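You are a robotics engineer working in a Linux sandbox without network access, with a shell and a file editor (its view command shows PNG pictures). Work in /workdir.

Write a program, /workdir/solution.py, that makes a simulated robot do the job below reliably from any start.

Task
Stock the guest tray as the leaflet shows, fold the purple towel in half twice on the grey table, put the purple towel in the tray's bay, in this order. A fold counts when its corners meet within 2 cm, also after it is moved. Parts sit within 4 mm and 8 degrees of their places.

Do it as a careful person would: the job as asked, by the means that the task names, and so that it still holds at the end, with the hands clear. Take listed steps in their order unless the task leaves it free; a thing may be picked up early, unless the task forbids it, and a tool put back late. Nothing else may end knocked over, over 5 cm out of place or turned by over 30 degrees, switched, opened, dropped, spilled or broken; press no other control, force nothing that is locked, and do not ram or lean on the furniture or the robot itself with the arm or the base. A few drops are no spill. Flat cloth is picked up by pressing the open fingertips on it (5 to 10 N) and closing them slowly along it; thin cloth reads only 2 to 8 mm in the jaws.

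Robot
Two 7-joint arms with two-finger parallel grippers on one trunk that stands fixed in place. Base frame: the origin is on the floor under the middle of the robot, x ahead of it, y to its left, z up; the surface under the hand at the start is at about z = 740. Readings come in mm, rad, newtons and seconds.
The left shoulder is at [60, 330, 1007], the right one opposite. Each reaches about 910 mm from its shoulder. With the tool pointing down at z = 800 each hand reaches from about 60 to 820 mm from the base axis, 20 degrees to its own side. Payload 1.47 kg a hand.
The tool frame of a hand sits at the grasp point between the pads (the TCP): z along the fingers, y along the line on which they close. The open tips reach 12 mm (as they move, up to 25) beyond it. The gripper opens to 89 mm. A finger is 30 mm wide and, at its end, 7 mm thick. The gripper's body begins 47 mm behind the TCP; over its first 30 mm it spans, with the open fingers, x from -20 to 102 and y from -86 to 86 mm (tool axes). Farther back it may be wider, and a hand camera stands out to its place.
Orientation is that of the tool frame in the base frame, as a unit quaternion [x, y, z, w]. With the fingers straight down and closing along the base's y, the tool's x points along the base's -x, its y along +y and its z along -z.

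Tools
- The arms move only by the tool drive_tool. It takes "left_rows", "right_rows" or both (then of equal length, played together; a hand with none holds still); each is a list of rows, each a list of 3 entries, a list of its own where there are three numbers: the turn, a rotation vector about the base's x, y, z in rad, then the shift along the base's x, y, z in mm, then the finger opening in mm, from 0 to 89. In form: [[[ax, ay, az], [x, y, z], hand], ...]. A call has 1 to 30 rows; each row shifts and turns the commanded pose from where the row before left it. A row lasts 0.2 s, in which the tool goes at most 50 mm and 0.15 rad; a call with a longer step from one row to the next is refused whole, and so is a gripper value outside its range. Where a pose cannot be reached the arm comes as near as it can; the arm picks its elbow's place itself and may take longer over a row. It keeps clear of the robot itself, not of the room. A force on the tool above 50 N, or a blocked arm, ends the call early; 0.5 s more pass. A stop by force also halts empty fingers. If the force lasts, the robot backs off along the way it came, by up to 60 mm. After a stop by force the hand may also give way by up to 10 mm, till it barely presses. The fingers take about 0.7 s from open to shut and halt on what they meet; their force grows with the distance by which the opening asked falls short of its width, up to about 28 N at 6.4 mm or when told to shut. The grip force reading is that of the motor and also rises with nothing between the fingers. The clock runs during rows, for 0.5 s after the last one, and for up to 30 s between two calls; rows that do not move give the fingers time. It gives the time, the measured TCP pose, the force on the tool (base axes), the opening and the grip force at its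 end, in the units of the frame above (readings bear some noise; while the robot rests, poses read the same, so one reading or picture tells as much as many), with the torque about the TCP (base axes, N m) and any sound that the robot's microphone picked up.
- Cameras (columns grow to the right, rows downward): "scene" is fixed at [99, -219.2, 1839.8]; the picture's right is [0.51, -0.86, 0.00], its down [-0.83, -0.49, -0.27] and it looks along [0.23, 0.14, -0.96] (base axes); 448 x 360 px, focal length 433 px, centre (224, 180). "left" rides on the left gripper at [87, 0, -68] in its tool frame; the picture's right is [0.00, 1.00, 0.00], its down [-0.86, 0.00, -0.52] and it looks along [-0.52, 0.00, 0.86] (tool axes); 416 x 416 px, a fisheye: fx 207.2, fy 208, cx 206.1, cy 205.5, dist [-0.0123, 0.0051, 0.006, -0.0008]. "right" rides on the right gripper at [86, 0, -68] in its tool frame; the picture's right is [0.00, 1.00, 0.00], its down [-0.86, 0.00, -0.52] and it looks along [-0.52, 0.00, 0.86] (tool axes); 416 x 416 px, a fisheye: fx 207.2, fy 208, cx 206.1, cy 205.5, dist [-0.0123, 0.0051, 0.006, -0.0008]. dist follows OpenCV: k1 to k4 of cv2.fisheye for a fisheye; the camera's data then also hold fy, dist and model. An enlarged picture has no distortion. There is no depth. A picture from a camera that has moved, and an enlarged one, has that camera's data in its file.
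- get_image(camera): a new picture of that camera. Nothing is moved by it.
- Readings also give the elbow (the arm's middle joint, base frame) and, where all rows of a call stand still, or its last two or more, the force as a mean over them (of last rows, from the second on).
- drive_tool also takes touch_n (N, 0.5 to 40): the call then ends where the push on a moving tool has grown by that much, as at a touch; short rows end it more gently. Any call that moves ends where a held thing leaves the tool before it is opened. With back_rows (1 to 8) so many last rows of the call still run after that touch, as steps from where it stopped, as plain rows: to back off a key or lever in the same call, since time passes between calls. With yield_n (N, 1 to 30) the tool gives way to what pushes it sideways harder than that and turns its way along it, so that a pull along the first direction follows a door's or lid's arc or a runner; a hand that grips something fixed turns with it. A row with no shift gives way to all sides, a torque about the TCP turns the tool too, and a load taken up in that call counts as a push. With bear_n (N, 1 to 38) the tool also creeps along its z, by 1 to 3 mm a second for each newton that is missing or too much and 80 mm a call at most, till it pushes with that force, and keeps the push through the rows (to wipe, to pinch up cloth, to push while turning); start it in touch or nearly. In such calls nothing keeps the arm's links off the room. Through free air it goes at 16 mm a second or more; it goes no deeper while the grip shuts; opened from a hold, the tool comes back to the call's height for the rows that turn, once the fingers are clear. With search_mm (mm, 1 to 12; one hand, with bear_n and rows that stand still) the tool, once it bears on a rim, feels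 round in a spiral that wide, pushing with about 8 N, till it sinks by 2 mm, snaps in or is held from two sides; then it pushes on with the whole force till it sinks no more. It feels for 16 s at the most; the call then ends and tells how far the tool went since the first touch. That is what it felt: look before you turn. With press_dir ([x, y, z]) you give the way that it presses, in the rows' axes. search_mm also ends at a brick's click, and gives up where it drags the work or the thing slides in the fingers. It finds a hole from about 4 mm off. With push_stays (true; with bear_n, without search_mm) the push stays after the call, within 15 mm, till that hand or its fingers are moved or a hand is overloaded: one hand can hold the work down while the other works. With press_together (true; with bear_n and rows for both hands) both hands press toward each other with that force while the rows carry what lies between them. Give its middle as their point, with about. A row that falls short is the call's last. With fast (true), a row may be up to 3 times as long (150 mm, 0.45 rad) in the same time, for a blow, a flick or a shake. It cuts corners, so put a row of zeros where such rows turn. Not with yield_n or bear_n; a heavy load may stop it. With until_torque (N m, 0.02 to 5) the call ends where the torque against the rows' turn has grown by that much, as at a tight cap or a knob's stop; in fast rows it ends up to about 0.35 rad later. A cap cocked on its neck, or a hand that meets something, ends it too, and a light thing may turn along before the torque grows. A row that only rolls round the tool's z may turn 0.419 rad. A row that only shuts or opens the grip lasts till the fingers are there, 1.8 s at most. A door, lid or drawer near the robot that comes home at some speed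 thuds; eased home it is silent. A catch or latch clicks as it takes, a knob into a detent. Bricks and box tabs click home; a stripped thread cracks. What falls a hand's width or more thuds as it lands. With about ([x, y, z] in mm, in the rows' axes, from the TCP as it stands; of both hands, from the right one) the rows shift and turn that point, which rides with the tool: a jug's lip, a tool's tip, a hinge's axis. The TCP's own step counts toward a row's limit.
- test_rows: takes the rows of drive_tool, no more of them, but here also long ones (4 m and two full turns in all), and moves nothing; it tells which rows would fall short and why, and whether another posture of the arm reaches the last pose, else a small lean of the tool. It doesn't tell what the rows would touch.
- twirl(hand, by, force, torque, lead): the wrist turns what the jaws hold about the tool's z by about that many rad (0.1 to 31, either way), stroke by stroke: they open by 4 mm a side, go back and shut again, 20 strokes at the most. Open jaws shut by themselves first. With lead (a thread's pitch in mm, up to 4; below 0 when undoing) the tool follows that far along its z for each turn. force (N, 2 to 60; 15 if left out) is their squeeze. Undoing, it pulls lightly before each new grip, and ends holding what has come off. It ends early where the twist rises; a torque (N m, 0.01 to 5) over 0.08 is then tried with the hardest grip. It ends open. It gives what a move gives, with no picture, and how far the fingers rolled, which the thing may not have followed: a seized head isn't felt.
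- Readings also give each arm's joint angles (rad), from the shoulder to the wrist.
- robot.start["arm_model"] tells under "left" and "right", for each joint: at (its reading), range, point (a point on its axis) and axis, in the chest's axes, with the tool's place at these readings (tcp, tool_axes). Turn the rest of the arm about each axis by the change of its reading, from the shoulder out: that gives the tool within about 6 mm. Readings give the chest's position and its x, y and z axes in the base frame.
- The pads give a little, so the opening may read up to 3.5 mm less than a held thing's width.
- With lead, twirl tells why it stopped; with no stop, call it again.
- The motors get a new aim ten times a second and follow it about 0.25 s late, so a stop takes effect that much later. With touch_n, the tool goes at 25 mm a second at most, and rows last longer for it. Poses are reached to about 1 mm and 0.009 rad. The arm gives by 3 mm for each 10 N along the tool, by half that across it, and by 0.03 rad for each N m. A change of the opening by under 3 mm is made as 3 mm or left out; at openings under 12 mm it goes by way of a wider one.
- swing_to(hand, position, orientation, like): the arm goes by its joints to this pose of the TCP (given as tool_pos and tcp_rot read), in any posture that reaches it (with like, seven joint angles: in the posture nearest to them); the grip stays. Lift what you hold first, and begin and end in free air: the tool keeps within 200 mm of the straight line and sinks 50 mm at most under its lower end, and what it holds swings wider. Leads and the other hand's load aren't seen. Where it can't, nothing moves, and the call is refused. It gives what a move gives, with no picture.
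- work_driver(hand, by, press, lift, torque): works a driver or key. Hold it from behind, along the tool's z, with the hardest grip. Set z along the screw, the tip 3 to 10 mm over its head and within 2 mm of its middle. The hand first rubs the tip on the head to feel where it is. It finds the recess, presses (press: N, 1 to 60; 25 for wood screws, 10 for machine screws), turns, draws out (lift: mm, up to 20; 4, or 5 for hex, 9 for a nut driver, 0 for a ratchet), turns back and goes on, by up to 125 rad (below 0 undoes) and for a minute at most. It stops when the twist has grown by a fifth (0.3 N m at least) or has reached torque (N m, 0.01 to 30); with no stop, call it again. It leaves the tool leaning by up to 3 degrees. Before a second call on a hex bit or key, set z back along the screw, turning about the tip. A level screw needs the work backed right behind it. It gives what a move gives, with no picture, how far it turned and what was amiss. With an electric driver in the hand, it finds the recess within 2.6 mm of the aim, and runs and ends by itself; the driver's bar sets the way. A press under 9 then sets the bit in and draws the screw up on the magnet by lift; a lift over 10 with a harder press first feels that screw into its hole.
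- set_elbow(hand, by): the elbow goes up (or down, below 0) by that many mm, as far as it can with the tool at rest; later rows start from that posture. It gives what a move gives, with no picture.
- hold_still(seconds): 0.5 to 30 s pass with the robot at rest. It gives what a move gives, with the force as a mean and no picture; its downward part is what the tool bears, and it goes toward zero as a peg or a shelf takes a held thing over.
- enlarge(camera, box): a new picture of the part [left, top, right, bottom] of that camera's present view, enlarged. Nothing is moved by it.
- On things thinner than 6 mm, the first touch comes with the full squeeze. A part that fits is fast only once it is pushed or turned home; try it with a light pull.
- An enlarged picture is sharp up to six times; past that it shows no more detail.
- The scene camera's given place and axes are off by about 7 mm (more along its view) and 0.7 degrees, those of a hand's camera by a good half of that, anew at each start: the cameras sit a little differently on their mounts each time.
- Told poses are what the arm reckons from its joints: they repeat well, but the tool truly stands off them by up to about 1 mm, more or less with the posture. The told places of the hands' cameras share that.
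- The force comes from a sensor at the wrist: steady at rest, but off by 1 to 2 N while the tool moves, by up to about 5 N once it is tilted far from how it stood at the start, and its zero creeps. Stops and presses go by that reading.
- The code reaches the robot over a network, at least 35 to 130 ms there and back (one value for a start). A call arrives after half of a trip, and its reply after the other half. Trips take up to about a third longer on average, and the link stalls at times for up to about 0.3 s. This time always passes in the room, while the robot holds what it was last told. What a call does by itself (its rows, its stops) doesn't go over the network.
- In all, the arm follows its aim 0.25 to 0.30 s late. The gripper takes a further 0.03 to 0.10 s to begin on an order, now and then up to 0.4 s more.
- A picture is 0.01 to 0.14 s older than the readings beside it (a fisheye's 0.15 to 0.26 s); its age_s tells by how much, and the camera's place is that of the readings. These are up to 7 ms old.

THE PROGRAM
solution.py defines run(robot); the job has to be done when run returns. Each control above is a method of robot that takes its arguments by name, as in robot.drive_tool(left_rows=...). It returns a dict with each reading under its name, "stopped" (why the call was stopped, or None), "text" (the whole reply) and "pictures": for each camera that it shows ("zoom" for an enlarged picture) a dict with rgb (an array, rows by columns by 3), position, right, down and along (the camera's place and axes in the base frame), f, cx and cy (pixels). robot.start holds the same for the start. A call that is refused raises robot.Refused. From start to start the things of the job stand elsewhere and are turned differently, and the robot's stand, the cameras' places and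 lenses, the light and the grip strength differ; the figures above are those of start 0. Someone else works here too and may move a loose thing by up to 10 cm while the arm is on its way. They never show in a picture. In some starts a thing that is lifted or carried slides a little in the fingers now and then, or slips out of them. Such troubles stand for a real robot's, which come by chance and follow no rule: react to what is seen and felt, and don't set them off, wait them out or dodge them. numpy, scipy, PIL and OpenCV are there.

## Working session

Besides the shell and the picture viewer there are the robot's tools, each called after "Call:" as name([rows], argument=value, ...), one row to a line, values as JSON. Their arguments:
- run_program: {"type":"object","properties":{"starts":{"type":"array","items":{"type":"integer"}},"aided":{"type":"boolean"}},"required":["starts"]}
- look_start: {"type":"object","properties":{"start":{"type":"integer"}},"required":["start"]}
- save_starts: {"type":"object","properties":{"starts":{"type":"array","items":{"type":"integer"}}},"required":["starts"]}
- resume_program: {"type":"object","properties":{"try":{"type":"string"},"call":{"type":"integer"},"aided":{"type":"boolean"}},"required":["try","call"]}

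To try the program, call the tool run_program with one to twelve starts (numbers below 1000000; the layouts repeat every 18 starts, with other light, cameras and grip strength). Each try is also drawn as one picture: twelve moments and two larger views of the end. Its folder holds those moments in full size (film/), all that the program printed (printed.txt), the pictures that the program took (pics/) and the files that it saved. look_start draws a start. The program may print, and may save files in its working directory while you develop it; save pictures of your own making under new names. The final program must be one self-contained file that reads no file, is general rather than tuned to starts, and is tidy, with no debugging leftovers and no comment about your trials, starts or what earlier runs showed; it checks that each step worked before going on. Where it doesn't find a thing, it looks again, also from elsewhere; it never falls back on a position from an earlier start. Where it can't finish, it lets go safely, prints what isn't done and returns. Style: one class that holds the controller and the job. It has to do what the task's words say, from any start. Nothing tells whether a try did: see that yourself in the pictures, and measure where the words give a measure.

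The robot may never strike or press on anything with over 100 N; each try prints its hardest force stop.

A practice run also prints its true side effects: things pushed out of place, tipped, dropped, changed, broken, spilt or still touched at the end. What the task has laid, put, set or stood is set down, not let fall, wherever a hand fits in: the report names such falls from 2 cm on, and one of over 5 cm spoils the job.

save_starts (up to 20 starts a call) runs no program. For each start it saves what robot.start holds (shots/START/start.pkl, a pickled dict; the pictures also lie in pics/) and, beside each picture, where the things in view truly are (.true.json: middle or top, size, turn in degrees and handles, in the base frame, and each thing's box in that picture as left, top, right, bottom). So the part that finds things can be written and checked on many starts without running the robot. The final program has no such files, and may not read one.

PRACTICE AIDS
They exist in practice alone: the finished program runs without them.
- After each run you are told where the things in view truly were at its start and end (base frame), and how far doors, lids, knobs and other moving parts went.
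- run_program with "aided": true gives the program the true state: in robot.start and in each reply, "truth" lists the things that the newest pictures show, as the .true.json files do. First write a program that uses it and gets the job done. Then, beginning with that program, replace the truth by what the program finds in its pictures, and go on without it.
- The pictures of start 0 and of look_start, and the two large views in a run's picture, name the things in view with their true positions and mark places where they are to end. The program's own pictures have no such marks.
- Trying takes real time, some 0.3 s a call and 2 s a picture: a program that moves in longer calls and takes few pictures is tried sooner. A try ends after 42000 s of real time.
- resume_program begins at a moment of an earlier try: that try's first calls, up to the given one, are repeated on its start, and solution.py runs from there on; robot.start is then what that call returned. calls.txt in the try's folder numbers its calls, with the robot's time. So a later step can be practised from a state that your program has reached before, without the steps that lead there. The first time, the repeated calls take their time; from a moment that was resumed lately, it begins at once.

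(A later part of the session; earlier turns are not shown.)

Call:
run_program(starts=[0,3,8,10,11,1,2,12,13,14,17,35], aided=true)

```text
start 0: the program ran to its end; ended at 154 s after 72 calls; force stops 0; side effects: gt towel is still touched; picture: runs/041_start0/film.png
truly, at the start (base frame, mm): bamboo guest tray middle [435.0, -358.0, 752.0], turned 82.0 degrees; white soap dish middle [317.0, 407.0, 758.0], turned -135.0 degrees; bamboo soap rack middle [438.0, 376.0, 753.0], turned -111.0 degrees; orange guest soap middle [297.0, 317.0, 762.0], turned -6.0 degrees; blue tooth mug middle [398.0, 227.0, 790.0], turned -92.0 degrees; green guest bottle middle [308.0, 241.0, 790.0], turned -2.0 degrees; pink guest bottle middle [328.0, 195.0, 790.0], turned 175.0 degrees; yellow guest bottle middle [390.0, 157.0, 790.0], turned -2.0 degrees; purple towel middle [426.0, 20.0, 743.0], its own corners [[256.0, 148.0, 754.0], [248.0, -98.0, 743.0], [592.0, -106.0, 743.0], [603.0, 136.0, 744.0]], 100% lying open; grey table top [645.0, -20.0, 740.0], turned -90.0 degrees; tray's bay top [428.0, -412.0, 747.0], turned 82.0 degrees; guest tray leaflet middle [712.0, -111.0, 873.0], turned -90.0 degrees; toiletries board middle [355.0, 289.0, 744.0], turned -92.0 degrees
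truly, at the end (base frame, mm): bamboo guest tray middle [435.0, -358.0, 752.0], turned 82.0 degrees; white soap dish middle [317.0, 407.0, 758.0], turned -135.0 degrees; bamboo soap rack middle [438.0, 376.0, 753.0], turned -111.0 degrees; orange guest soap middle [297.0, 317.0, 762.0], turned -6.0 degrees; blue tooth mug middle [398.0, 227.0, 790.0], turned -92.0 degrees; green guest bottle middle [307.0, 242.0, 790.0], turned 2.0 degrees; pink guest bottle middle [331.0, 228.0, 790.0], turned 160.0 degrees; yellow guest bottle middle [390.0, 157.0, 790.0], turned -2.0 degrees; purple towel middle [359.0, 32.0, 902.0], its own corners [[349.0, 67.0, 836.0], [313.0, 80.0, 888.0], [346.0, 94.0, 863.0], [348.0, 86.0, 849.0]], 14% lying open; grey table top [645.0, -20.0, 740.0], turned -90.0 degrees; tray's bay top [428.0, -412.0, 747.0], turned 82.0 degrees; toiletries board middle [355.0, 289.0, 744.0], turned -92.0 degrees; guest tray leaflet middle [712.0, -111.0, 873.0], turned -90.0 degrees
CRASH

start 3: the program ran to its end; ended at 150 s after 76 calls; force stops 0; side effects: gt towel is still touched; picture: runs/041_start3/film.png
truly, at the start (base frame, mm): bamboo guest tray middle [410.0, -400.0, 752.0], turned 61.0 degrees; white soap dish middle [412.0, 488.0, 758.0], turned 86.0 degrees; bamboo soap rack middle [403.0, 376.0, 753.0], turned -84.0 degrees; orange guest soap middle [320.0, 336.0, 762.0], turned 154.0 degrees; blue tooth mug middle [410.0, 281.0, 790.0], turned -84.0 degrees; green guest bottle middle [295.0, 434.0, 790.0], turned 158.0 degrees; pink guest bottle middle [343.0, 239.0, 790.0], turned 56.0 degrees; yellow guest bottle middle [440.0, 211.0, 790.0], turned -11.0 degrees; purple towel middle [443.0,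 58.0, 744.0], its own corners [[267.0, 177.0, 751.0], [273.0, -70.0, 743.0], [614.0, -57.0, 752.0], [612.0, 184.0, 750.0]], 100% lying open; grey table top [645.0, 30.0, 740.0], turned -90.0 degrees; tray's bay top [383.0, -447.0, 747.0], turned 61.0 degrees; toiletries board middle [359.0, 336.0, 744.0], turned -84.0 degrees; guest tray leaflet middle [710.0, -20.0, 873.0], turned -90.0 degrees
truly, at the end (base frame, mm): bamboo guest tray middle [410.0, -400.0, 752.0], turned 61.0 degrees; white soap dish middle [412.0, 488.0, 758.0], turned 86.0 degrees; bamboo soap rack middle [403.0, 376.0, 753.0], turned -84.0 degrees; orange guest soap middle [320.0, 336.0, 762.0], turned 154.0 degrees; blue tooth mug middle [410.0, 281.0, 790.0], turned -84.0 degrees; green guest bottle middle [295.0, 434.0, 790.0], turned 158.0 degrees; pink guest bottle middle [342.0, 238.0, 790.0], turned 54.0 degrees; yellow guest bottle middle [440.0, 211.0, 790.0], turned -11.0 degrees; purple towel middle [349.0, 109.0, 898.0], its own corners [[324.0, 158.0, 840.0], [310.0, 152.0, 887.0], [318.0, 164.0, 864.0], [326.0, 175.0, 863.0]], 13% lying open; grey table top [645.0, 30.0, 740.0], turned -90.0 degrees; tray's bay top [383.0, -447.0, 747.0], turned 61.0 degrees; toiletries board middle [359.0, 336.0, 744.0], turned -84.0 degrees; guest tray leaflet middle [710.0, -20.0, 873.0], turned -90.0 degrees
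CRASH

start 8: the program ran to its end; ended at 151 s after 72 calls; force stops 0; side effects: gt towel is still touched; picture: runs/041_start8/film.png
truly, at the start (base frame, mm): bamboo guest tray middle [472.0, -346.0, 752.0], turned 112.0 degrees; white soap dish middle [387.0, 452.0, 758.0], turned -107.0 degrees; bamboo soap rack middle [448.0, 345.0, 753.0], turned -90.0 degrees; orange guest soap middle [307.0, 332.0, 760.0], turned -1.0 degrees; blue tooth mug middle [445.0, 250.0, 790.0], turned -90.0 degrees; green guest bottle middle [531.0, 173.0, 754.0], turned 92.0 degrees; pink guest bottle middle [362.0, 268.0, 790.0], turned -133.0 degrees; yellow guest bottle middle [440.0, 180.0, 790.0], turned 0.0 degrees; purple towel middle [499.0, -6.0, 744.0], its own corners [[326.0, 119.0, 743.0], [325.0, -129.0, 743.0], [665.0, -127.0, 754.0], [668.0, 114.0, 760.0]], 100% lying open; grey table top [695.0, -20.0, 740.0], turned -90.0 degrees; tray's bay top [492.0, -397.0, 747.0], turned 112.0 degrees; toiletries board middle [400.0, 310.0, 744.0], turned -90.0 degrees; guest tray leaflet middle [760.0, -70.0, 873.0], turned -90.0 degrees
truly, at the end (base frame, mm): bamboo guest tray middle [472.0, -346.0, 752.0], turned 112.0 degrees; white soap dish middle [387.0, 452.0, 758.0], turned -107.0 degrees; bamboo soap rack middle [448.0, 345.0, 753.0], turned -90.0 degrees; orange guest soap middle [307.0, 332.0, 760.0], turned -1.0 degrees; blue tooth mug middle [445.0, 250.0, 790.0], turned -90.0 degrees; green guest bottle middle [531.0, 173.0, 754.0], turned 92.0 degrees; pink guest bottle middle [362.0, 268.0, 790.0], turned -133.0 degrees; yellow guest bottle middle [440.0, 180.0, 790.0], turned 0.0 degrees; purple towel middle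 [342.0, 21.0, 897.0], its own corners [[326.0, 70.0, 848.0], [297.0, 63.0, 882.0], [311.0, 82.0, 860.0], [319.0, 80.0, 854.0]], 13% lying open; grey table top [695.0, -20.0, 740.0], turned -90.0 degrees; tray's bay top [492.0, -397.0, 747.0], turned 112.0 degrees; toiletries board middle [400.0, 310.0, 744.0], turned -90.0 degrees; guest tray leaflet middle [760.0, -70.0, 873.0], turned -90.0 degrees
CRASH

start 10: the program ran to its end; ended at 147 s after 72 calls; force stops 0; side effects: gt towel is still touched; picture: runs/041_start10/film.png
truly, at the start (base frame, mm): bamboo guest tray middle [416.0, -436.0, 752.0], turned 75.0 degrees; white soap dish middle [344.0, 412.0, 758.0], turned -80.0 degrees; bamboo soap rack middle [437.0, 260.0, 750.0], turned -82.0 degrees; orange guest soap middle [324.0, 309.0, 762.0], turned -34.0 degrees; blue tooth mug middle [384.0, 145.0, 790.0], turned -79.0 degrees; green guest bottle middle [327.0, 207.0, 790.0], turned 3.0 degrees; pink guest bottle middle [409.0, 363.0, 790.0], turned -84.0 degrees; yellow guest bottle middle [288.0, 143.0, 790.0], turned 59.0 degrees; purple towel middle [436.0, -33.0, 744.0], its own corners [[269.0, 100.0, 743.0], [257.0, -147.0, 743.0], [598.0, -162.0, 749.0], [613.0, 79.0, 756.0]], 100% lying open; grey table top [645.0, -70.0, 740.0], turned -90.0 degrees; tray's bay top [402.0, -489.0, 747.0], turned 75.0 degrees; guest tray leaflet middle [695.0, -173.0, 873.0], turned -90.0 degrees; toiletries board middle [350.0, 260.0, 744.0], turned -90.0 degrees
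truly, at the end (base frame, mm): bamboo guest tray middle [416.0, -436.0, 752.0], turned 75.0 degrees; white soap dish middle [344.0, 412.0, 758.0], turned -80.0 degrees; bamboo soap rack middle [437.0, 260.0, 750.0], turned -82.0 degrees; orange guest soap middle [324.0, 309.0, 762.0], turned -34.0 degrees; blue tooth mug middle [384.0, 145.0, 790.0], turned -79.0 degrees; green guest bottle middle [327.0, 207.0, 790.0], turned 3.0 degrees; pink guest bottle middle [409.0, 363.0, 790.0], turned -84.0 degrees; yellow guest bottle middle [288.0, 143.0, 790.0], turned 59.0 degrees; purple towel middle [287.0, -7.0, 901.0], its own corners [[274.0, 40.0, 850.0], [244.0, 36.0, 883.0], [256.0, 51.0, 863.0], [265.0, 46.0, 855.0]], 12% lying open; grey table top [645.0, -70.0, 740.0], turned -90.0 degrees; tray's bay top [402.0, -489.0, 747.0], turned 75.0 degrees; toiletries board middle [350.0, 260.0, 744.0], turned -90.0 degrees
CRASH

start 11: the program ran to its end; ended at 152 s after 73 calls; force stops 0; side effects: gt towel is still touched; picture: runs/041_start11/film.png
truly, at the start (base frame, mm): bamboo guest tray middle [435.0, -423.0, 752.0], turned 92.0 degrees; white soap dish middle [287.0, 382.0, 758.0], turned -88.0 degrees; bamboo soap rack middle [407.0, 295.0, 753.0], turned -86.0 degrees; orange guest soap middle [314.0, 279.0, 762.0], turned 4.0 degrees; blue tooth mug middle [409.0, 200.0, 790.0], turned -86.0 degrees; green guest bottle middle [235.0, 162.0, 754.0], turned -81.0 degrees; pink guest bottle middle [345.0, 157.0, 790.0], turned 177.0 degrees; yellow guest bottle middle [435.0, 383.0, 790.0], turned -37.0 degrees; purple towel middle [452.0, -45.0, 744.0], its own corners [[276.0, 76.0, 743.0], [282.0, -172.0, 743.0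], [618.0, -161.0, 760.0], [618.0, 80.0, 760.0]], 100% lying open; grey table top [645.0, -70.0, 740.0], turned -90.0 degrees; tray's bay top [437.0, -478.0, 747.0], turned 92.0 degrees; toiletries board middle [361.0, 257.0, 744.0], turned -86.0 degrees; guest tray leaflet middle [710.0, -120.0, 873.0], turned -90.0 degrees
truly, at the end (base frame, mm): bamboo guest tray middle [435.0, -423.0, 752.0], turned 92.0 degrees; white soap dish middle [287.0, 382.0, 758.0], turned -88.0 degrees; bamboo soap rack middle [407.0, 295.0, 753.0], turned -86.0 degrees; orange guest soap middle [314.0, 279.0, 762.0], turned 4.0 degrees; blue tooth mug middle [409.0, 200.0, 790.0], turned -86.0 degrees; green guest bottle middle [235.0, 162.0, 754.0], turned -81.0 degrees; pink guest bottle middle [345.0, 155.0, 790.0], turned 175.0 degrees; yellow guest bottle middle [435.0, 383.0, 790.0], turned -37.0 degrees; purple towel middle [295.0, -10.0, 900.0], its own corners [[281.0, 40.0, 854.0], [250.0, 31.0, 885.0], [265.0, 50.0, 863.0], [273.0, 48.0, 859.0]], 13% lying open; grey table top [645.0, -70.0, 740.0], turned -90.0 degrees; tray's bay top [437.0, -478.0, 747.0], turned 92.0 degrees; toiletries board middle [361.0, 257.0, 744.0], turned -86.0 degrees; guest tray leaflet middle [710.0, -120.0, 873.0], turned -90.0 degrees
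CRASH

start 1: the program ran to its end; ended at 157 s after 72 calls; force stops 0; side effects: gt towel is still touched; picture: runs/041_start1/film.png
truly, at the start (base frame, mm): bamboo guest tray middle [473.0, -526.0, 752.0], turned 17.0 degrees; white soap dish middle [354.0, 349.0, 758.0], turned 50.0 degrees; bamboo soap rack middle [444.0, 246.0, 753.0], turned -93.0 degrees; orange guest soap middle [375.0, 219.0, 762.0], turned -3.0 degrees; blue tooth mug middle [401.0, 135.0, 790.0], turned -139.0 degrees; green guest bottle middle [319.0, 114.0, 790.0], turned 174.0 degrees; pink guest bottle middle [359.0, 66.0, 790.0], turned 172.0 degrees; yellow guest bottle middle [480.0, 401.0, 754.0], turned -3.0 degrees; purple towel middle [492.0, -101.0, 743.0], its own corners [[322.0, 28.0, 743.0], [315.0, -220.0, 743.0], [658.0, -226.0, 743.0], [666.0, 15.0, 756.0]], 100% lying open; grey table top [695.0, -120.0, 740.0], turned -90.0 degrees; tray's bay top [421.0, -542.0, 747.0], turned 17.0 degrees; toiletries board middle [395.0, 214.0, 744.0], turned -93.0 degrees; guest tray leaflet middle [760.0, -170.0, 873.0], turned -90.0 degrees
truly, at the end (base frame, mm): bamboo guest tray middle [473.0, -526.0, 752.0], turned 17.0 degrees; white soap dish middle [354.0, 349.0, 758.0], turned 50.0 degrees; bamboo soap rack middle [444.0, 246.0, 753.0], turned -93.0 degrees; orange guest soap middle [375.0, 219.0, 762.0], turned -3.0 degrees; blue tooth mug middle [401.0, 137.0, 790.0], turned -142.0 degrees; green guest bottle middle [319.0, 114.0, 790.0], turned 174.0 degrees; pink guest bottle middle [358.0, 143.0, 763.0], turned -176.0 degrees; yellow guest bottle middle [480.0, 401.0, 754.0], turned -3.0 degrees; purple towel middle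 [410.0, -71.0, 905.0], its own corners [[398.0, -21.0, 856.0], [365.0, -26.0, 890.0], [387.0, -8.0, 870.0], [392.0, -10.0, 864.0]], 12% lying open; grey table top [695.0, -120.0, 740.0], turned -90.0 degrees; tray's bay top [421.0, -542.0, 747.0], turned 17.0 degrees; toiletries board middle [395.0, 214.0, 744.0], turned -93.0 degrees; guest tray leaflet middle [760.0, -170.0, 873.0], turned -90.0 degrees
CRASH

start 2: the program ran to its end; ended at 159 s after 82 calls; force stops 0; side effects: gt towel is still touched; picture: runs/041_start2/film.png
truly, at the start (base frame, mm): bamboo guest tray middle [414.0, -373.0, 752.0], turned 180.0 degrees; white soap dish middle [302.0, 369.0, 758.0], turned 134.0 degrees; bamboo soap rack middle [401.0, 270.0, 753.0], turned -91.0 degrees; orange guest soap middle [308.0, 262.0, 762.0], turned -1.0 degrees; blue tooth mug middle [412.0, 176.0, 790.0], turned -144.0 degrees; green guest bottle middle [282.0, 205.0, 790.0], turned -107.0 degrees; pink guest bottle middle [285.0, 107.0, 790.0], turned 176.0 degrees; yellow guest bottle middle [333.0, 108.0, 790.0], turned 13.0 degrees; purple towel middle [410.0, -89.0, 743.0], its own corners [[235.0, 36.0, 743.0], [236.0, -212.0, 743.0], [579.0, -209.0, 743.0], [584.0, 32.0, 744.0]], 100% lying open; grey table top [645.0, -70.0, 740.0], turned -90.0 degrees; tray's bay top [468.0, -374.0, 747.0], turned 180.0 degrees; toiletries board middle [353.0, 236.0, 744.0], turned -91.0 degrees; guest tray leaflet middle [712.0, -99.0, 873.0], turned -90.0 degrees
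truly, at the end (base frame, mm): bamboo guest tray middle [414.0, -373.0, 752.0], turned 180.0 degrees; white soap dish middle [302.0, 369.0, 758.0], turned 134.0 degrees; bamboo soap rack middle [401.0, 270.0, 753.0], turned -91.0 degrees; orange guest soap middle [308.0, 262.0, 762.0], turned -1.0 degrees; blue tooth mug middle [412.0, 176.0, 790.0], turned -144.0 degrees; green guest bottle middle [282.0, 205.0, 790.0], turned -107.0 degrees; pink guest bottle middle [285.0, 107.0, 790.0], turned 178.0 degrees; yellow guest bottle middle [332.0, 109.0, 790.0], turned 8.0 degrees; purple towel middle [354.0, -18.0, 903.0], its own corners [[341.0, 29.0, 860.0], [315.0, 26.0, 885.0], [322.0, 37.0, 869.0], [330.0, 35.0, 863.0]], 12% lying open; grey table top [645.0, -70.0, 740.0], turned -90.0 degrees; tray's bay top [468.0, -374.0, 747.0], turned 180.0 degrees; toiletries board middle [353.0, 236.0, 744.0], turned -91.0 degrees; guest tray leaflet middle [712.0, -99.0, 873.0], turned -90.0 degrees
CRASH

start 12: the program ran to its end; ended at 148 s after 72 calls; force stops 0; side effects: gt towel is still touched; picture: runs/041_start12/film.png
truly, at the start (base frame, mm): bamboo guest tray middle [409.0, -391.0, 752.0], turned -85.0 degrees; white soap dish middle [305.0, 396.0, 758.0], turned 70.0 degrees; bamboo soap rack middle [406.0, 278.0, 753.0], turned -92.0 degrees; orange guest soap middle [279.0, 142.0, 762.0], turned -169.0 degrees; blue tooth mug middle [399.0, 184.0, 790.0], turned -92.0 degrees; green guest bottle middle [279.0, 231.0, 790.0], turned -77.0 degrees; pink guest bottle middle [361.0, 118.0, 790.0], turned 56.0 degrees; yellow guest bottle middle [410.0, 435.0, 754.0], turned -5.0 degrees; purple towel middle [439.0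, -49.0, 743.0], its own corners [[266.0, 75.0, 743.0], [266.0, -173.0, 743.0], [608.0, -169.0, 743.0], [612.0, 72.0, 749.0]], 100% lying open; grey table top [645.0, -70.0, 740.0], turned -90.0 degrees; tray's bay top [404.0, -337.0, 747.0], turned -85.0 degrees; toiletries board middle [357.0, 245.0, 744.0], turned -92.0 degrees; guest tray leaflet middle [710.0, -120.0, 873.0], turned -90.0 degrees
truly, at the end (base frame, mm): bamboo guest tray middle [409.0, -391.0, 752.0], turned -85.0 degrees; white soap dish middle [305.0, 396.0, 758.0], turned 70.0 degrees; bamboo soap rack middle [406.0, 278.0, 753.0], turned -92.0 degrees; orange guest soap middle [275.0, 147.0, 762.0], turned -159.0 degrees; blue tooth mug middle [399.0, 184.0, 790.0], turned -92.0 degrees; green guest bottle middle [279.0, 231.0, 790.0], turned -77.0 degrees; pink guest bottle middle [361.0, 118.0, 790.0], turned 56.0 degrees; yellow guest bottle middle [410.0, 435.0, 754.0], turned -5.0 degrees; purple towel middle [297.0, -18.0, 905.0], its own corners [[291.0, 29.0, 852.0], [250.0, 30.0, 892.0], [277.0, 45.0, 871.0], [280.0, 43.0, 861.0]], 13% lying open; grey table top [645.0, -70.0, 740.0], turned -90.0 degrees; tray's bay top [404.0, -337.0, 747.0], turned -85.0 degrees; toiletries board middle [357.0, 245.0, 744.0], turned -92.0 degrees; guest tray leaflet middle [710.0, -120.0, 873.0], turned -90.0 degrees
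CRASH

start 13: the program ran to its end; ended at 160 s after 76 calls; force stops 0; side effects: gt towel is still touched; picture: runs/041_start13/film.png
truly, at the start (base frame, mm): bamboo guest tray middle [399.0, -321.0, 752.0], turned 96.0 degrees; white soap dish middle [332.0, 475.0, 758.0], turned 3.0 degrees; bamboo soap rack middle [429.0, 415.0, 753.0], turned -178.0 degrees; orange guest soap middle [266.0, 397.0, 761.0], turned 0.0 degrees; blue tooth mug middle [406.0, 307.0, 790.0], turned -87.0 degrees; green guest bottle middle [488.0, 526.0, 754.0], turned 99.0 degrees; pink guest bottle middle [326.0, 275.0, 790.0], turned 137.0 degrees; yellow guest bottle middle [289.0, 220.0, 790.0], turned 34.0 degrees; purple towel middle [451.0, 50.0, 744.0], its own corners [[276.0, 173.0, 743.0], [279.0, -75.0, 743.0], [617.0, -68.0, 757.0], [618.0, 173.0, 760.0]], 100% lying open; grey table top [645.0, 30.0, 740.0], turned -90.0 degrees; tray's bay top [405.0, -375.0, 747.0], turned 96.0 degrees; toiletries board middle [358.0, 364.0, 744.0], turned -87.0 degrees; guest tray leaflet middle [710.0, -20.0, 873.0], turned -90.0 degrees
truly, at the end (base frame, mm): bamboo guest tray middle [399.0, -321.0, 752.0], turned 96.0 degrees; bamboo soap rack middle [429.0, 415.0, 753.0], turned -179.0 degrees; orange guest soap middle [266.0, 397.0, 761.0], turned 0.0 degrees; blue tooth mug middle [406.0, 307.0, 790.0], turned -87.0 degrees; green guest bottle middle [488.0, 526.0, 754.0], turned 99.0 degrees; pink guest bottle middle [325.0, 286.0, 790.0], turned 136.0 degrees; yellow guest bottle middle [290.0, 223.0, 790.0], turned 47.0 degrees; purple towel middle [355.0, 80.0, 904.0], its own corners [[343.0, 128.0, 852.0], [315.0, 131.0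, 894.0], [330.0, 146.0, 874.0], [336.0, 140.0, 859.0]], 13% lying open; grey table top [645.0, 30.0, 740.0], turned -90.0 degrees; tray's bay top [405.0, -375.0, 747.0], turned 96.0 degrees; toiletries board middle [358.0, 364.0, 744.0], turned -87.0 degrees; guest tray leaflet middle [710.0, -20.0, 873.0], turned -90.0 degrees
CRASH

start 14: the program ran to its end; ended at 152 s after 72 calls; force stops 0; side effects: gt towel is still touched; picture: runs/041_start14/film.png
truly, at the start (base frame, mm): bamboo guest tray middle [429.0, -344.0, 752.0], turned -104.0 degrees; white soap dish middle [301.0, 403.0, 758.0], turned -65.0 degrees; bamboo soap rack middle [439.0, 322.0, 750.0], turned -93.0 degrees; orange guest soap middle [351.0, 281.0, 762.0], turned 32.0 degrees; blue tooth mug middle [395.0, 200.0, 790.0], turned -90.0 degrees; green guest bottle middle [335.0, 204.0, 790.0], turned -14.0 degrees; pink guest bottle middle [381.0, 125.0, 790.0], turned -70.0 degrees; yellow guest bottle middle [482.0, 122.0, 754.0], turned 90.0 degrees; purple towel middle [438.0, -35.0, 743.0], its own corners [[271.0, 98.0, 743.0], [259.0, -150.0, 743.0], [602.0, -163.0, 743.0], [616.0, 77.0, 753.0]], 100% lying open; grey table top [645.0, -70.0, 740.0], turned -90.0 degrees; tray's bay top [442.0, -291.0, 747.0], turned -104.0 degrees; toiletries board middle [350.0, 260.0, 744.0], turned -90.0 degrees; guest tray leaflet middle [711.0, -104.0, 873.0], turned -90.0 degrees
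truly, at the end (base frame, mm): bamboo guest tray middle [429.0, -344.0, 752.0], turned -104.0 degrees; white soap dish middle [301.0, 403.0, 758.0], turned -65.0 degrees; bamboo soap rack middle [439.0, 322.0, 750.0], turned -93.0 degrees; orange guest soap middle [351.0, 281.0, 762.0], turned 32.0 degrees; blue tooth mug middle [395.0, 200.0, 790.0], turned -90.0 degrees; green guest bottle middle [337.0, 208.0, 790.0], turned -16.0 degrees; pink guest bottle middle [381.0, 125.0, 790.0], turned -70.0 degrees; yellow guest bottle middle [482.0, 122.0, 754.0], turned 90.0 degrees; purple towel middle [356.0, 8.0, 904.0], its own corners [[343.0, 60.0, 856.0], [310.0, 53.0, 889.0], [330.0, 74.0, 873.0], [335.0, 73.0, 869.0]], 13% lying open; grey table top [645.0, -70.0, 740.0], turned -90.0 degrees; tray's bay top [442.0, -291.0, 747.0], turned -104.0 degrees; toiletries board middle [350.0, 260.0, 744.0], turned -90.0 degrees; guest tray leaflet middle [711.0, -104.0, 873.0], turned -90.0 degrees
CRASH

start 17: the program ran to its end; ended at 149 s after 72 calls; force stops 0; side effects: gt towel is still touched; picture: runs/041_start17/film.png
truly, at the start (base frame, mm): bamboo guest tray middle [460.0, -461.0, 752.0], turned 6.0 degrees; white soap dish middle [328.0, 403.0, 758.0], turned 161.0 degrees; bamboo soap rack middle [476.0, 386.0, 753.0], turned 23.0 degrees; orange guest soap middle [392.0, 319.0, 762.0], turned 168.0 degrees; blue tooth mug middle [471.0, 238.0, 790.0], turned -79.0 degrees; green guest bottle middle [473.0, 168.0, 790.0], turned -174.0 degrees; pink guest bottle middle [319.0, 116.0, 754.0], turned 102.0 degrees; yellow guest bottle middle [413.0, 167.0, 790.0], turned 47.0 degrees; purple towel middle [490.0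, -85.0, 743.0], its own corners [[314.0, 37.0, 743.0], [318.0, -211.0, 743.0], [660.0, -202.0, 744.0], [661.0, 38.0, 748.0]], 100% lying open; grey table top [695.0, -70.0, 740.0], turned -90.0 degrees; tray's bay top [406.0, -466.0, 747.0], turned 6.0 degrees; toiletries board middle [416.0, 288.0, 744.0], turned -79.0 degrees; guest tray leaflet middle [760.0, -120.0, 873.0], turned -90.0 degrees
truly, at the end (base frame, mm): bamboo guest tray middle [460.0, -461.0, 752.0], turned 6.0 degrees; white soap dish middle [328.0, 403.0, 758.0], turned 161.0 degrees; bamboo soap rack middle [476.0, 386.0, 753.0], turned 23.0 degrees; orange guest soap middle [392.0, 319.0, 762.0], turned 168.0 degrees; blue tooth mug middle [471.0, 238.0, 790.0], turned -79.0 degrees; green guest bottle middle [473.0, 168.0, 790.0], turned -174.0 degrees; pink guest bottle middle [319.0, 116.0, 754.0], turned 102.0 degrees; yellow guest bottle middle [413.0, 167.0, 790.0], turned 47.0 degrees; purple towel middle [344.0, -56.0, 903.0], its own corners [[332.0, -8.0, 850.0], [297.0, -10.0, 886.0], [311.0, 5.0, 867.0], [316.0, 2.0, 860.0]], 14% lying open; grey table top [695.0, -70.0, 740.0], turned -90.0 degrees; tray's bay top [406.0, -466.0, 747.0], turned 6.0 degrees; toiletries board middle [416.0, 288.0, 744.0], turned -79.0 degrees; guest tray leaflet middle [760.0, -120.0, 873.0], turned -90.0 degrees
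CRASH

start 35: the program ran to its end; ended at 151 s after 72 calls; force stops 0; side effects: gt towel is still touched; picture: runs/041_start35/film.png
truly, at the start (base frame, mm): bamboo guest tray middle [460.0, -461.0, 752.0], turned 6.0 degrees; white soap dish middle [328.0, 403.0, 758.0], turned 161.0 degrees; bamboo soap rack middle [476.0, 386.0, 753.0], turned 23.0 degrees; orange guest soap middle [392.0, 319.0, 762.0], turned 168.0 degrees; blue tooth mug middle [471.0, 238.0, 790.0], turned -79.0 degrees; green guest bottle middle [473.0, 168.0, 790.0], turned -174.0 degrees; pink guest bottle middle [319.0, 116.0, 754.0], turned 102.0 degrees; yellow guest bottle middle [413.0, 167.0, 790.0], turned 47.0 degrees; purple towel middle [490.0, -85.0, 743.0], its own corners [[314.0, 37.0, 743.0], [318.0, -211.0, 743.0], [660.0, -202.0, 744.0], [661.0, 38.0, 748.0]], 100% lying open; grey table top [695.0, -70.0, 740.0], turned -90.0 degrees; tray's bay top [406.0, -466.0, 747.0], turned 6.0 degrees; toiletries board middle [416.0, 288.0, 744.0], turned -79.0 degrees; guest tray leaflet middle [760.0, -120.0, 873.0], turned -90.0 degrees
truly, at the end (base frame, mm): bamboo guest tray middle [460.0, -461.0, 752.0], turned 6.0 degrees; white soap dish middle [328.0, 403.0, 758.0], turned 161.0 degrees; bamboo soap rack middle [476.0, 386.0, 753.0], turned 23.0 degrees; orange guest soap middle [392.0, 319.0, 762.0], turned 168.0 degrees; blue tooth mug middle [471.0, 238.0, 790.0], turned -79.0 degrees; green guest bottle middle [473.0, 168.0, 790.0], turned -174.0 degrees; pink guest bottle middle [319.0, 116.0, 754.0], turned 102.0 degrees; yellow guest bottle middle [413.0, 167.0, 790.0], turned 47.0 degrees; purple towel middle [344.0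, -49.0, 908.0], its own corners [[330.0, 3.0, 857.0], [301.0, -3.0, 888.0], [312.0, 16.0, 874.0], [317.0, 11.0, 867.0]], 12% lying open; grey table top [695.0, -70.0, 740.0], turned -90.0 degrees; tray's bay top [406.0, -466.0, 747.0], turned 6.0 degrees; toiletries board middle [416.0, 288.0, 744.0], turned -79.0 degrees; guest tray leaflet middle [760.0, -120.0, 873.0], turned -90.0 degrees
CRASH
```

```bash
cd /workdir; python3 sm.py 041
```

```text
 17 [-1,0.5] | 2,8 -7,9 | w16/5N w29/14N | F 0,7 2,10 7,0 t34 S12 | D 0,7 3,9 7,-2 t34 S12 !!ellow')
 12 [-1,0.5] | 4,10 -6,14 | w15/7N w26/10N | F 2,10 5,11 7,3 t34 S13 | D 2,10 5,11 7,3 t33 S13 !!ellow')
  8 [-1,0.5] | -1,7 -8,9 | w16/6N w26/8N | F -1,7 0,7 1,-6 t37 S14 | D -1,6 0,7 1,-7 t36 S14 !!ellow')
 10 [-1,0] | -1,4 -8,9 | w16/5N w26/7N | F -2,3 0,8 1,-6 t36 S16 | D -1,2 0,8 1,-8 t37 S18 !!ellow')
 11 [-1,0] | 1,6 -8,9 | w13/4N w22/6N | F 0,5 0,9 4,-2 t35 S13 | D 0,5 0,10 3,-3 t35 S14 !!ellow')
 35 [-1,0] | 2,7 -6,8 | w17/6N w28/9N | F 2,6 3,14 3,0 t37 S15 | D 1,7 2,11 4,-4 t38 S16 !!ellow')
  1 [1,0.5] | 3,8 -7,12 | w16/5N w28/10N | F 2,6 1,9 4,0 t32 S11 | D 1,8 0,10 5,-2 t34 S14 !!ellow')
  0 [1,0.5] | 4,8 -5,8 | w15/3N w26/10N | F 2,8 6,13 8,2 t35 S15 | D 1,9 5,13 9,0 t36 S14 !!ellow')
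 13 [1,0.5] | 1,8 -8,11 | w15/5N w27/7N | F 0,7 5,12 9,2 t33 S13 | D 0,8 5,13 9,2 t33 S14 !!ellow')
 14 [1,1] | 2,10 -7,11 | w15/4N w26/9N | F 1,10 1,12 3,2 t33 S12 | D 1,10 1,12 4,1 t33 S12 !!ellow')
  2 [1,1] | 0,6 -7,8 | w15/7N w13/4N w26/10N | F 0,6 0,16 2,4 t39 S17 | D 0,6 -1,10 0,-5 t40 S15 !!r('stopped in row 6 (right hand): the held thing left the  !!ellow')
  3 [1,1] | 67,7 49,8 | w15/3N w26/10N | F 6,11 -5,0 1,-1 t36 S17 | D 7,11 -5,1 1,-7 t35 S20 !!ellow')
```

```bash
cd /workdir; wc -l src/*.py; cat b1.py; cat src/e_cloth.py
```

```text
  140 src/a_geometry.py
   67 src/b_models.py
  197 src/c_vision.py
  289 src/d_find.py
  224 src/d_plan.py
   40 src/e_cloth.py
  634 src/f_job.py
 1591 total
from mk import mk
V=[dict(way=1,fixed=.5),dict(way=1,fixed=1),dict(way=-1,fixed=.5),dict(way=-1,fixed=0)]
S=[0,3,8,10, 11,1,2,12, 13,14,17,35]
order=[0,1,2,3, 3,0,1,2, 0,1,2,3]
mk({s:dict(towel=1,watch=1,carry=V[k]) for s,k in zip(S,order)})


# The room that the hands need between the flat towel and other things.
TOWEL_ROOM = {"board": 12, "tray": 30, "leaflet": 30}
# By the towel's number of layers: how high it may lie, and the opening that holds a ridge of it without creasing it.
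THICKNESS = {1: 9, 2: 17, 4: 32}
SQUEEZE = {1: 0, 2: 14, 4: 24}
FOLD = dict(reach=50, more=6, ahead=0, drag=40)
CARRY = dict(way=1, at=(0, 0, 0), fixed=0.5, bear=4)


def towel_lack(pose, things, brink):
    """How much room the flat towel lacks at a pose, for the fingers at its edges and the cameras beside it."""
    length, width, _ = 2 * SHAPES["towel"].half
    edges = outward(pose, along(rim(length, width, 4), 20)[0])
    cameras = outward(pose, ground_grid((0, 0), (length / 2 - 13, width / 2 + 87), 20, 70).reshape(-1, 3))
    lacks = [brink + 2 - edges[:, 0], 5 - gaps(cameras, things)]
    lacks += [TOWEL_ROOM.get(thing.name, 30) - gaps(edges, [thing]) for thing in things]
    return np.linalg.norm(np.maximum(np.concatenate(lacks), 0), 4)


def towel_spot(towel, things, brink):
    """Where the flat towel should lie to be folded, or None if it lies well enough."""
    sides = [thing for thing in things if thing.name != "leaflet"]
    spot = min((frame((brink + 6 + towel.shape.half[0], y, TABLE)) for y in range(-300, 300, 4)),
               key=lambda pose: towel_lack(pose, sides, brink) + abs((pose - towel.pose)[1, 3]) / 40)
    return spot if towel_lack(towel.pose, things, brink) > towel_lack(spot, things, brink) + 7 else None


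def pinching(tip, direction, side, lean, opening=0):
    """The tool pose that has a fingertip at a point, the other finger being behind it along a direction.

    The fingers lean into that direction, and the camera stands out to its left (side 1) or right (-1).
    """
    tool = pointing_down(tip, heading(direction) + side * np.pi / 2, np.cross(direction, UP) * lean)
    return shifted(backed(tool, fingertip(opening)), -opening / 2 * (direction * np.cos(lean) + UP * np.sin(lean)))


def at_height(point, height):
    return np.array([*point[:2], TABLE + height])
```

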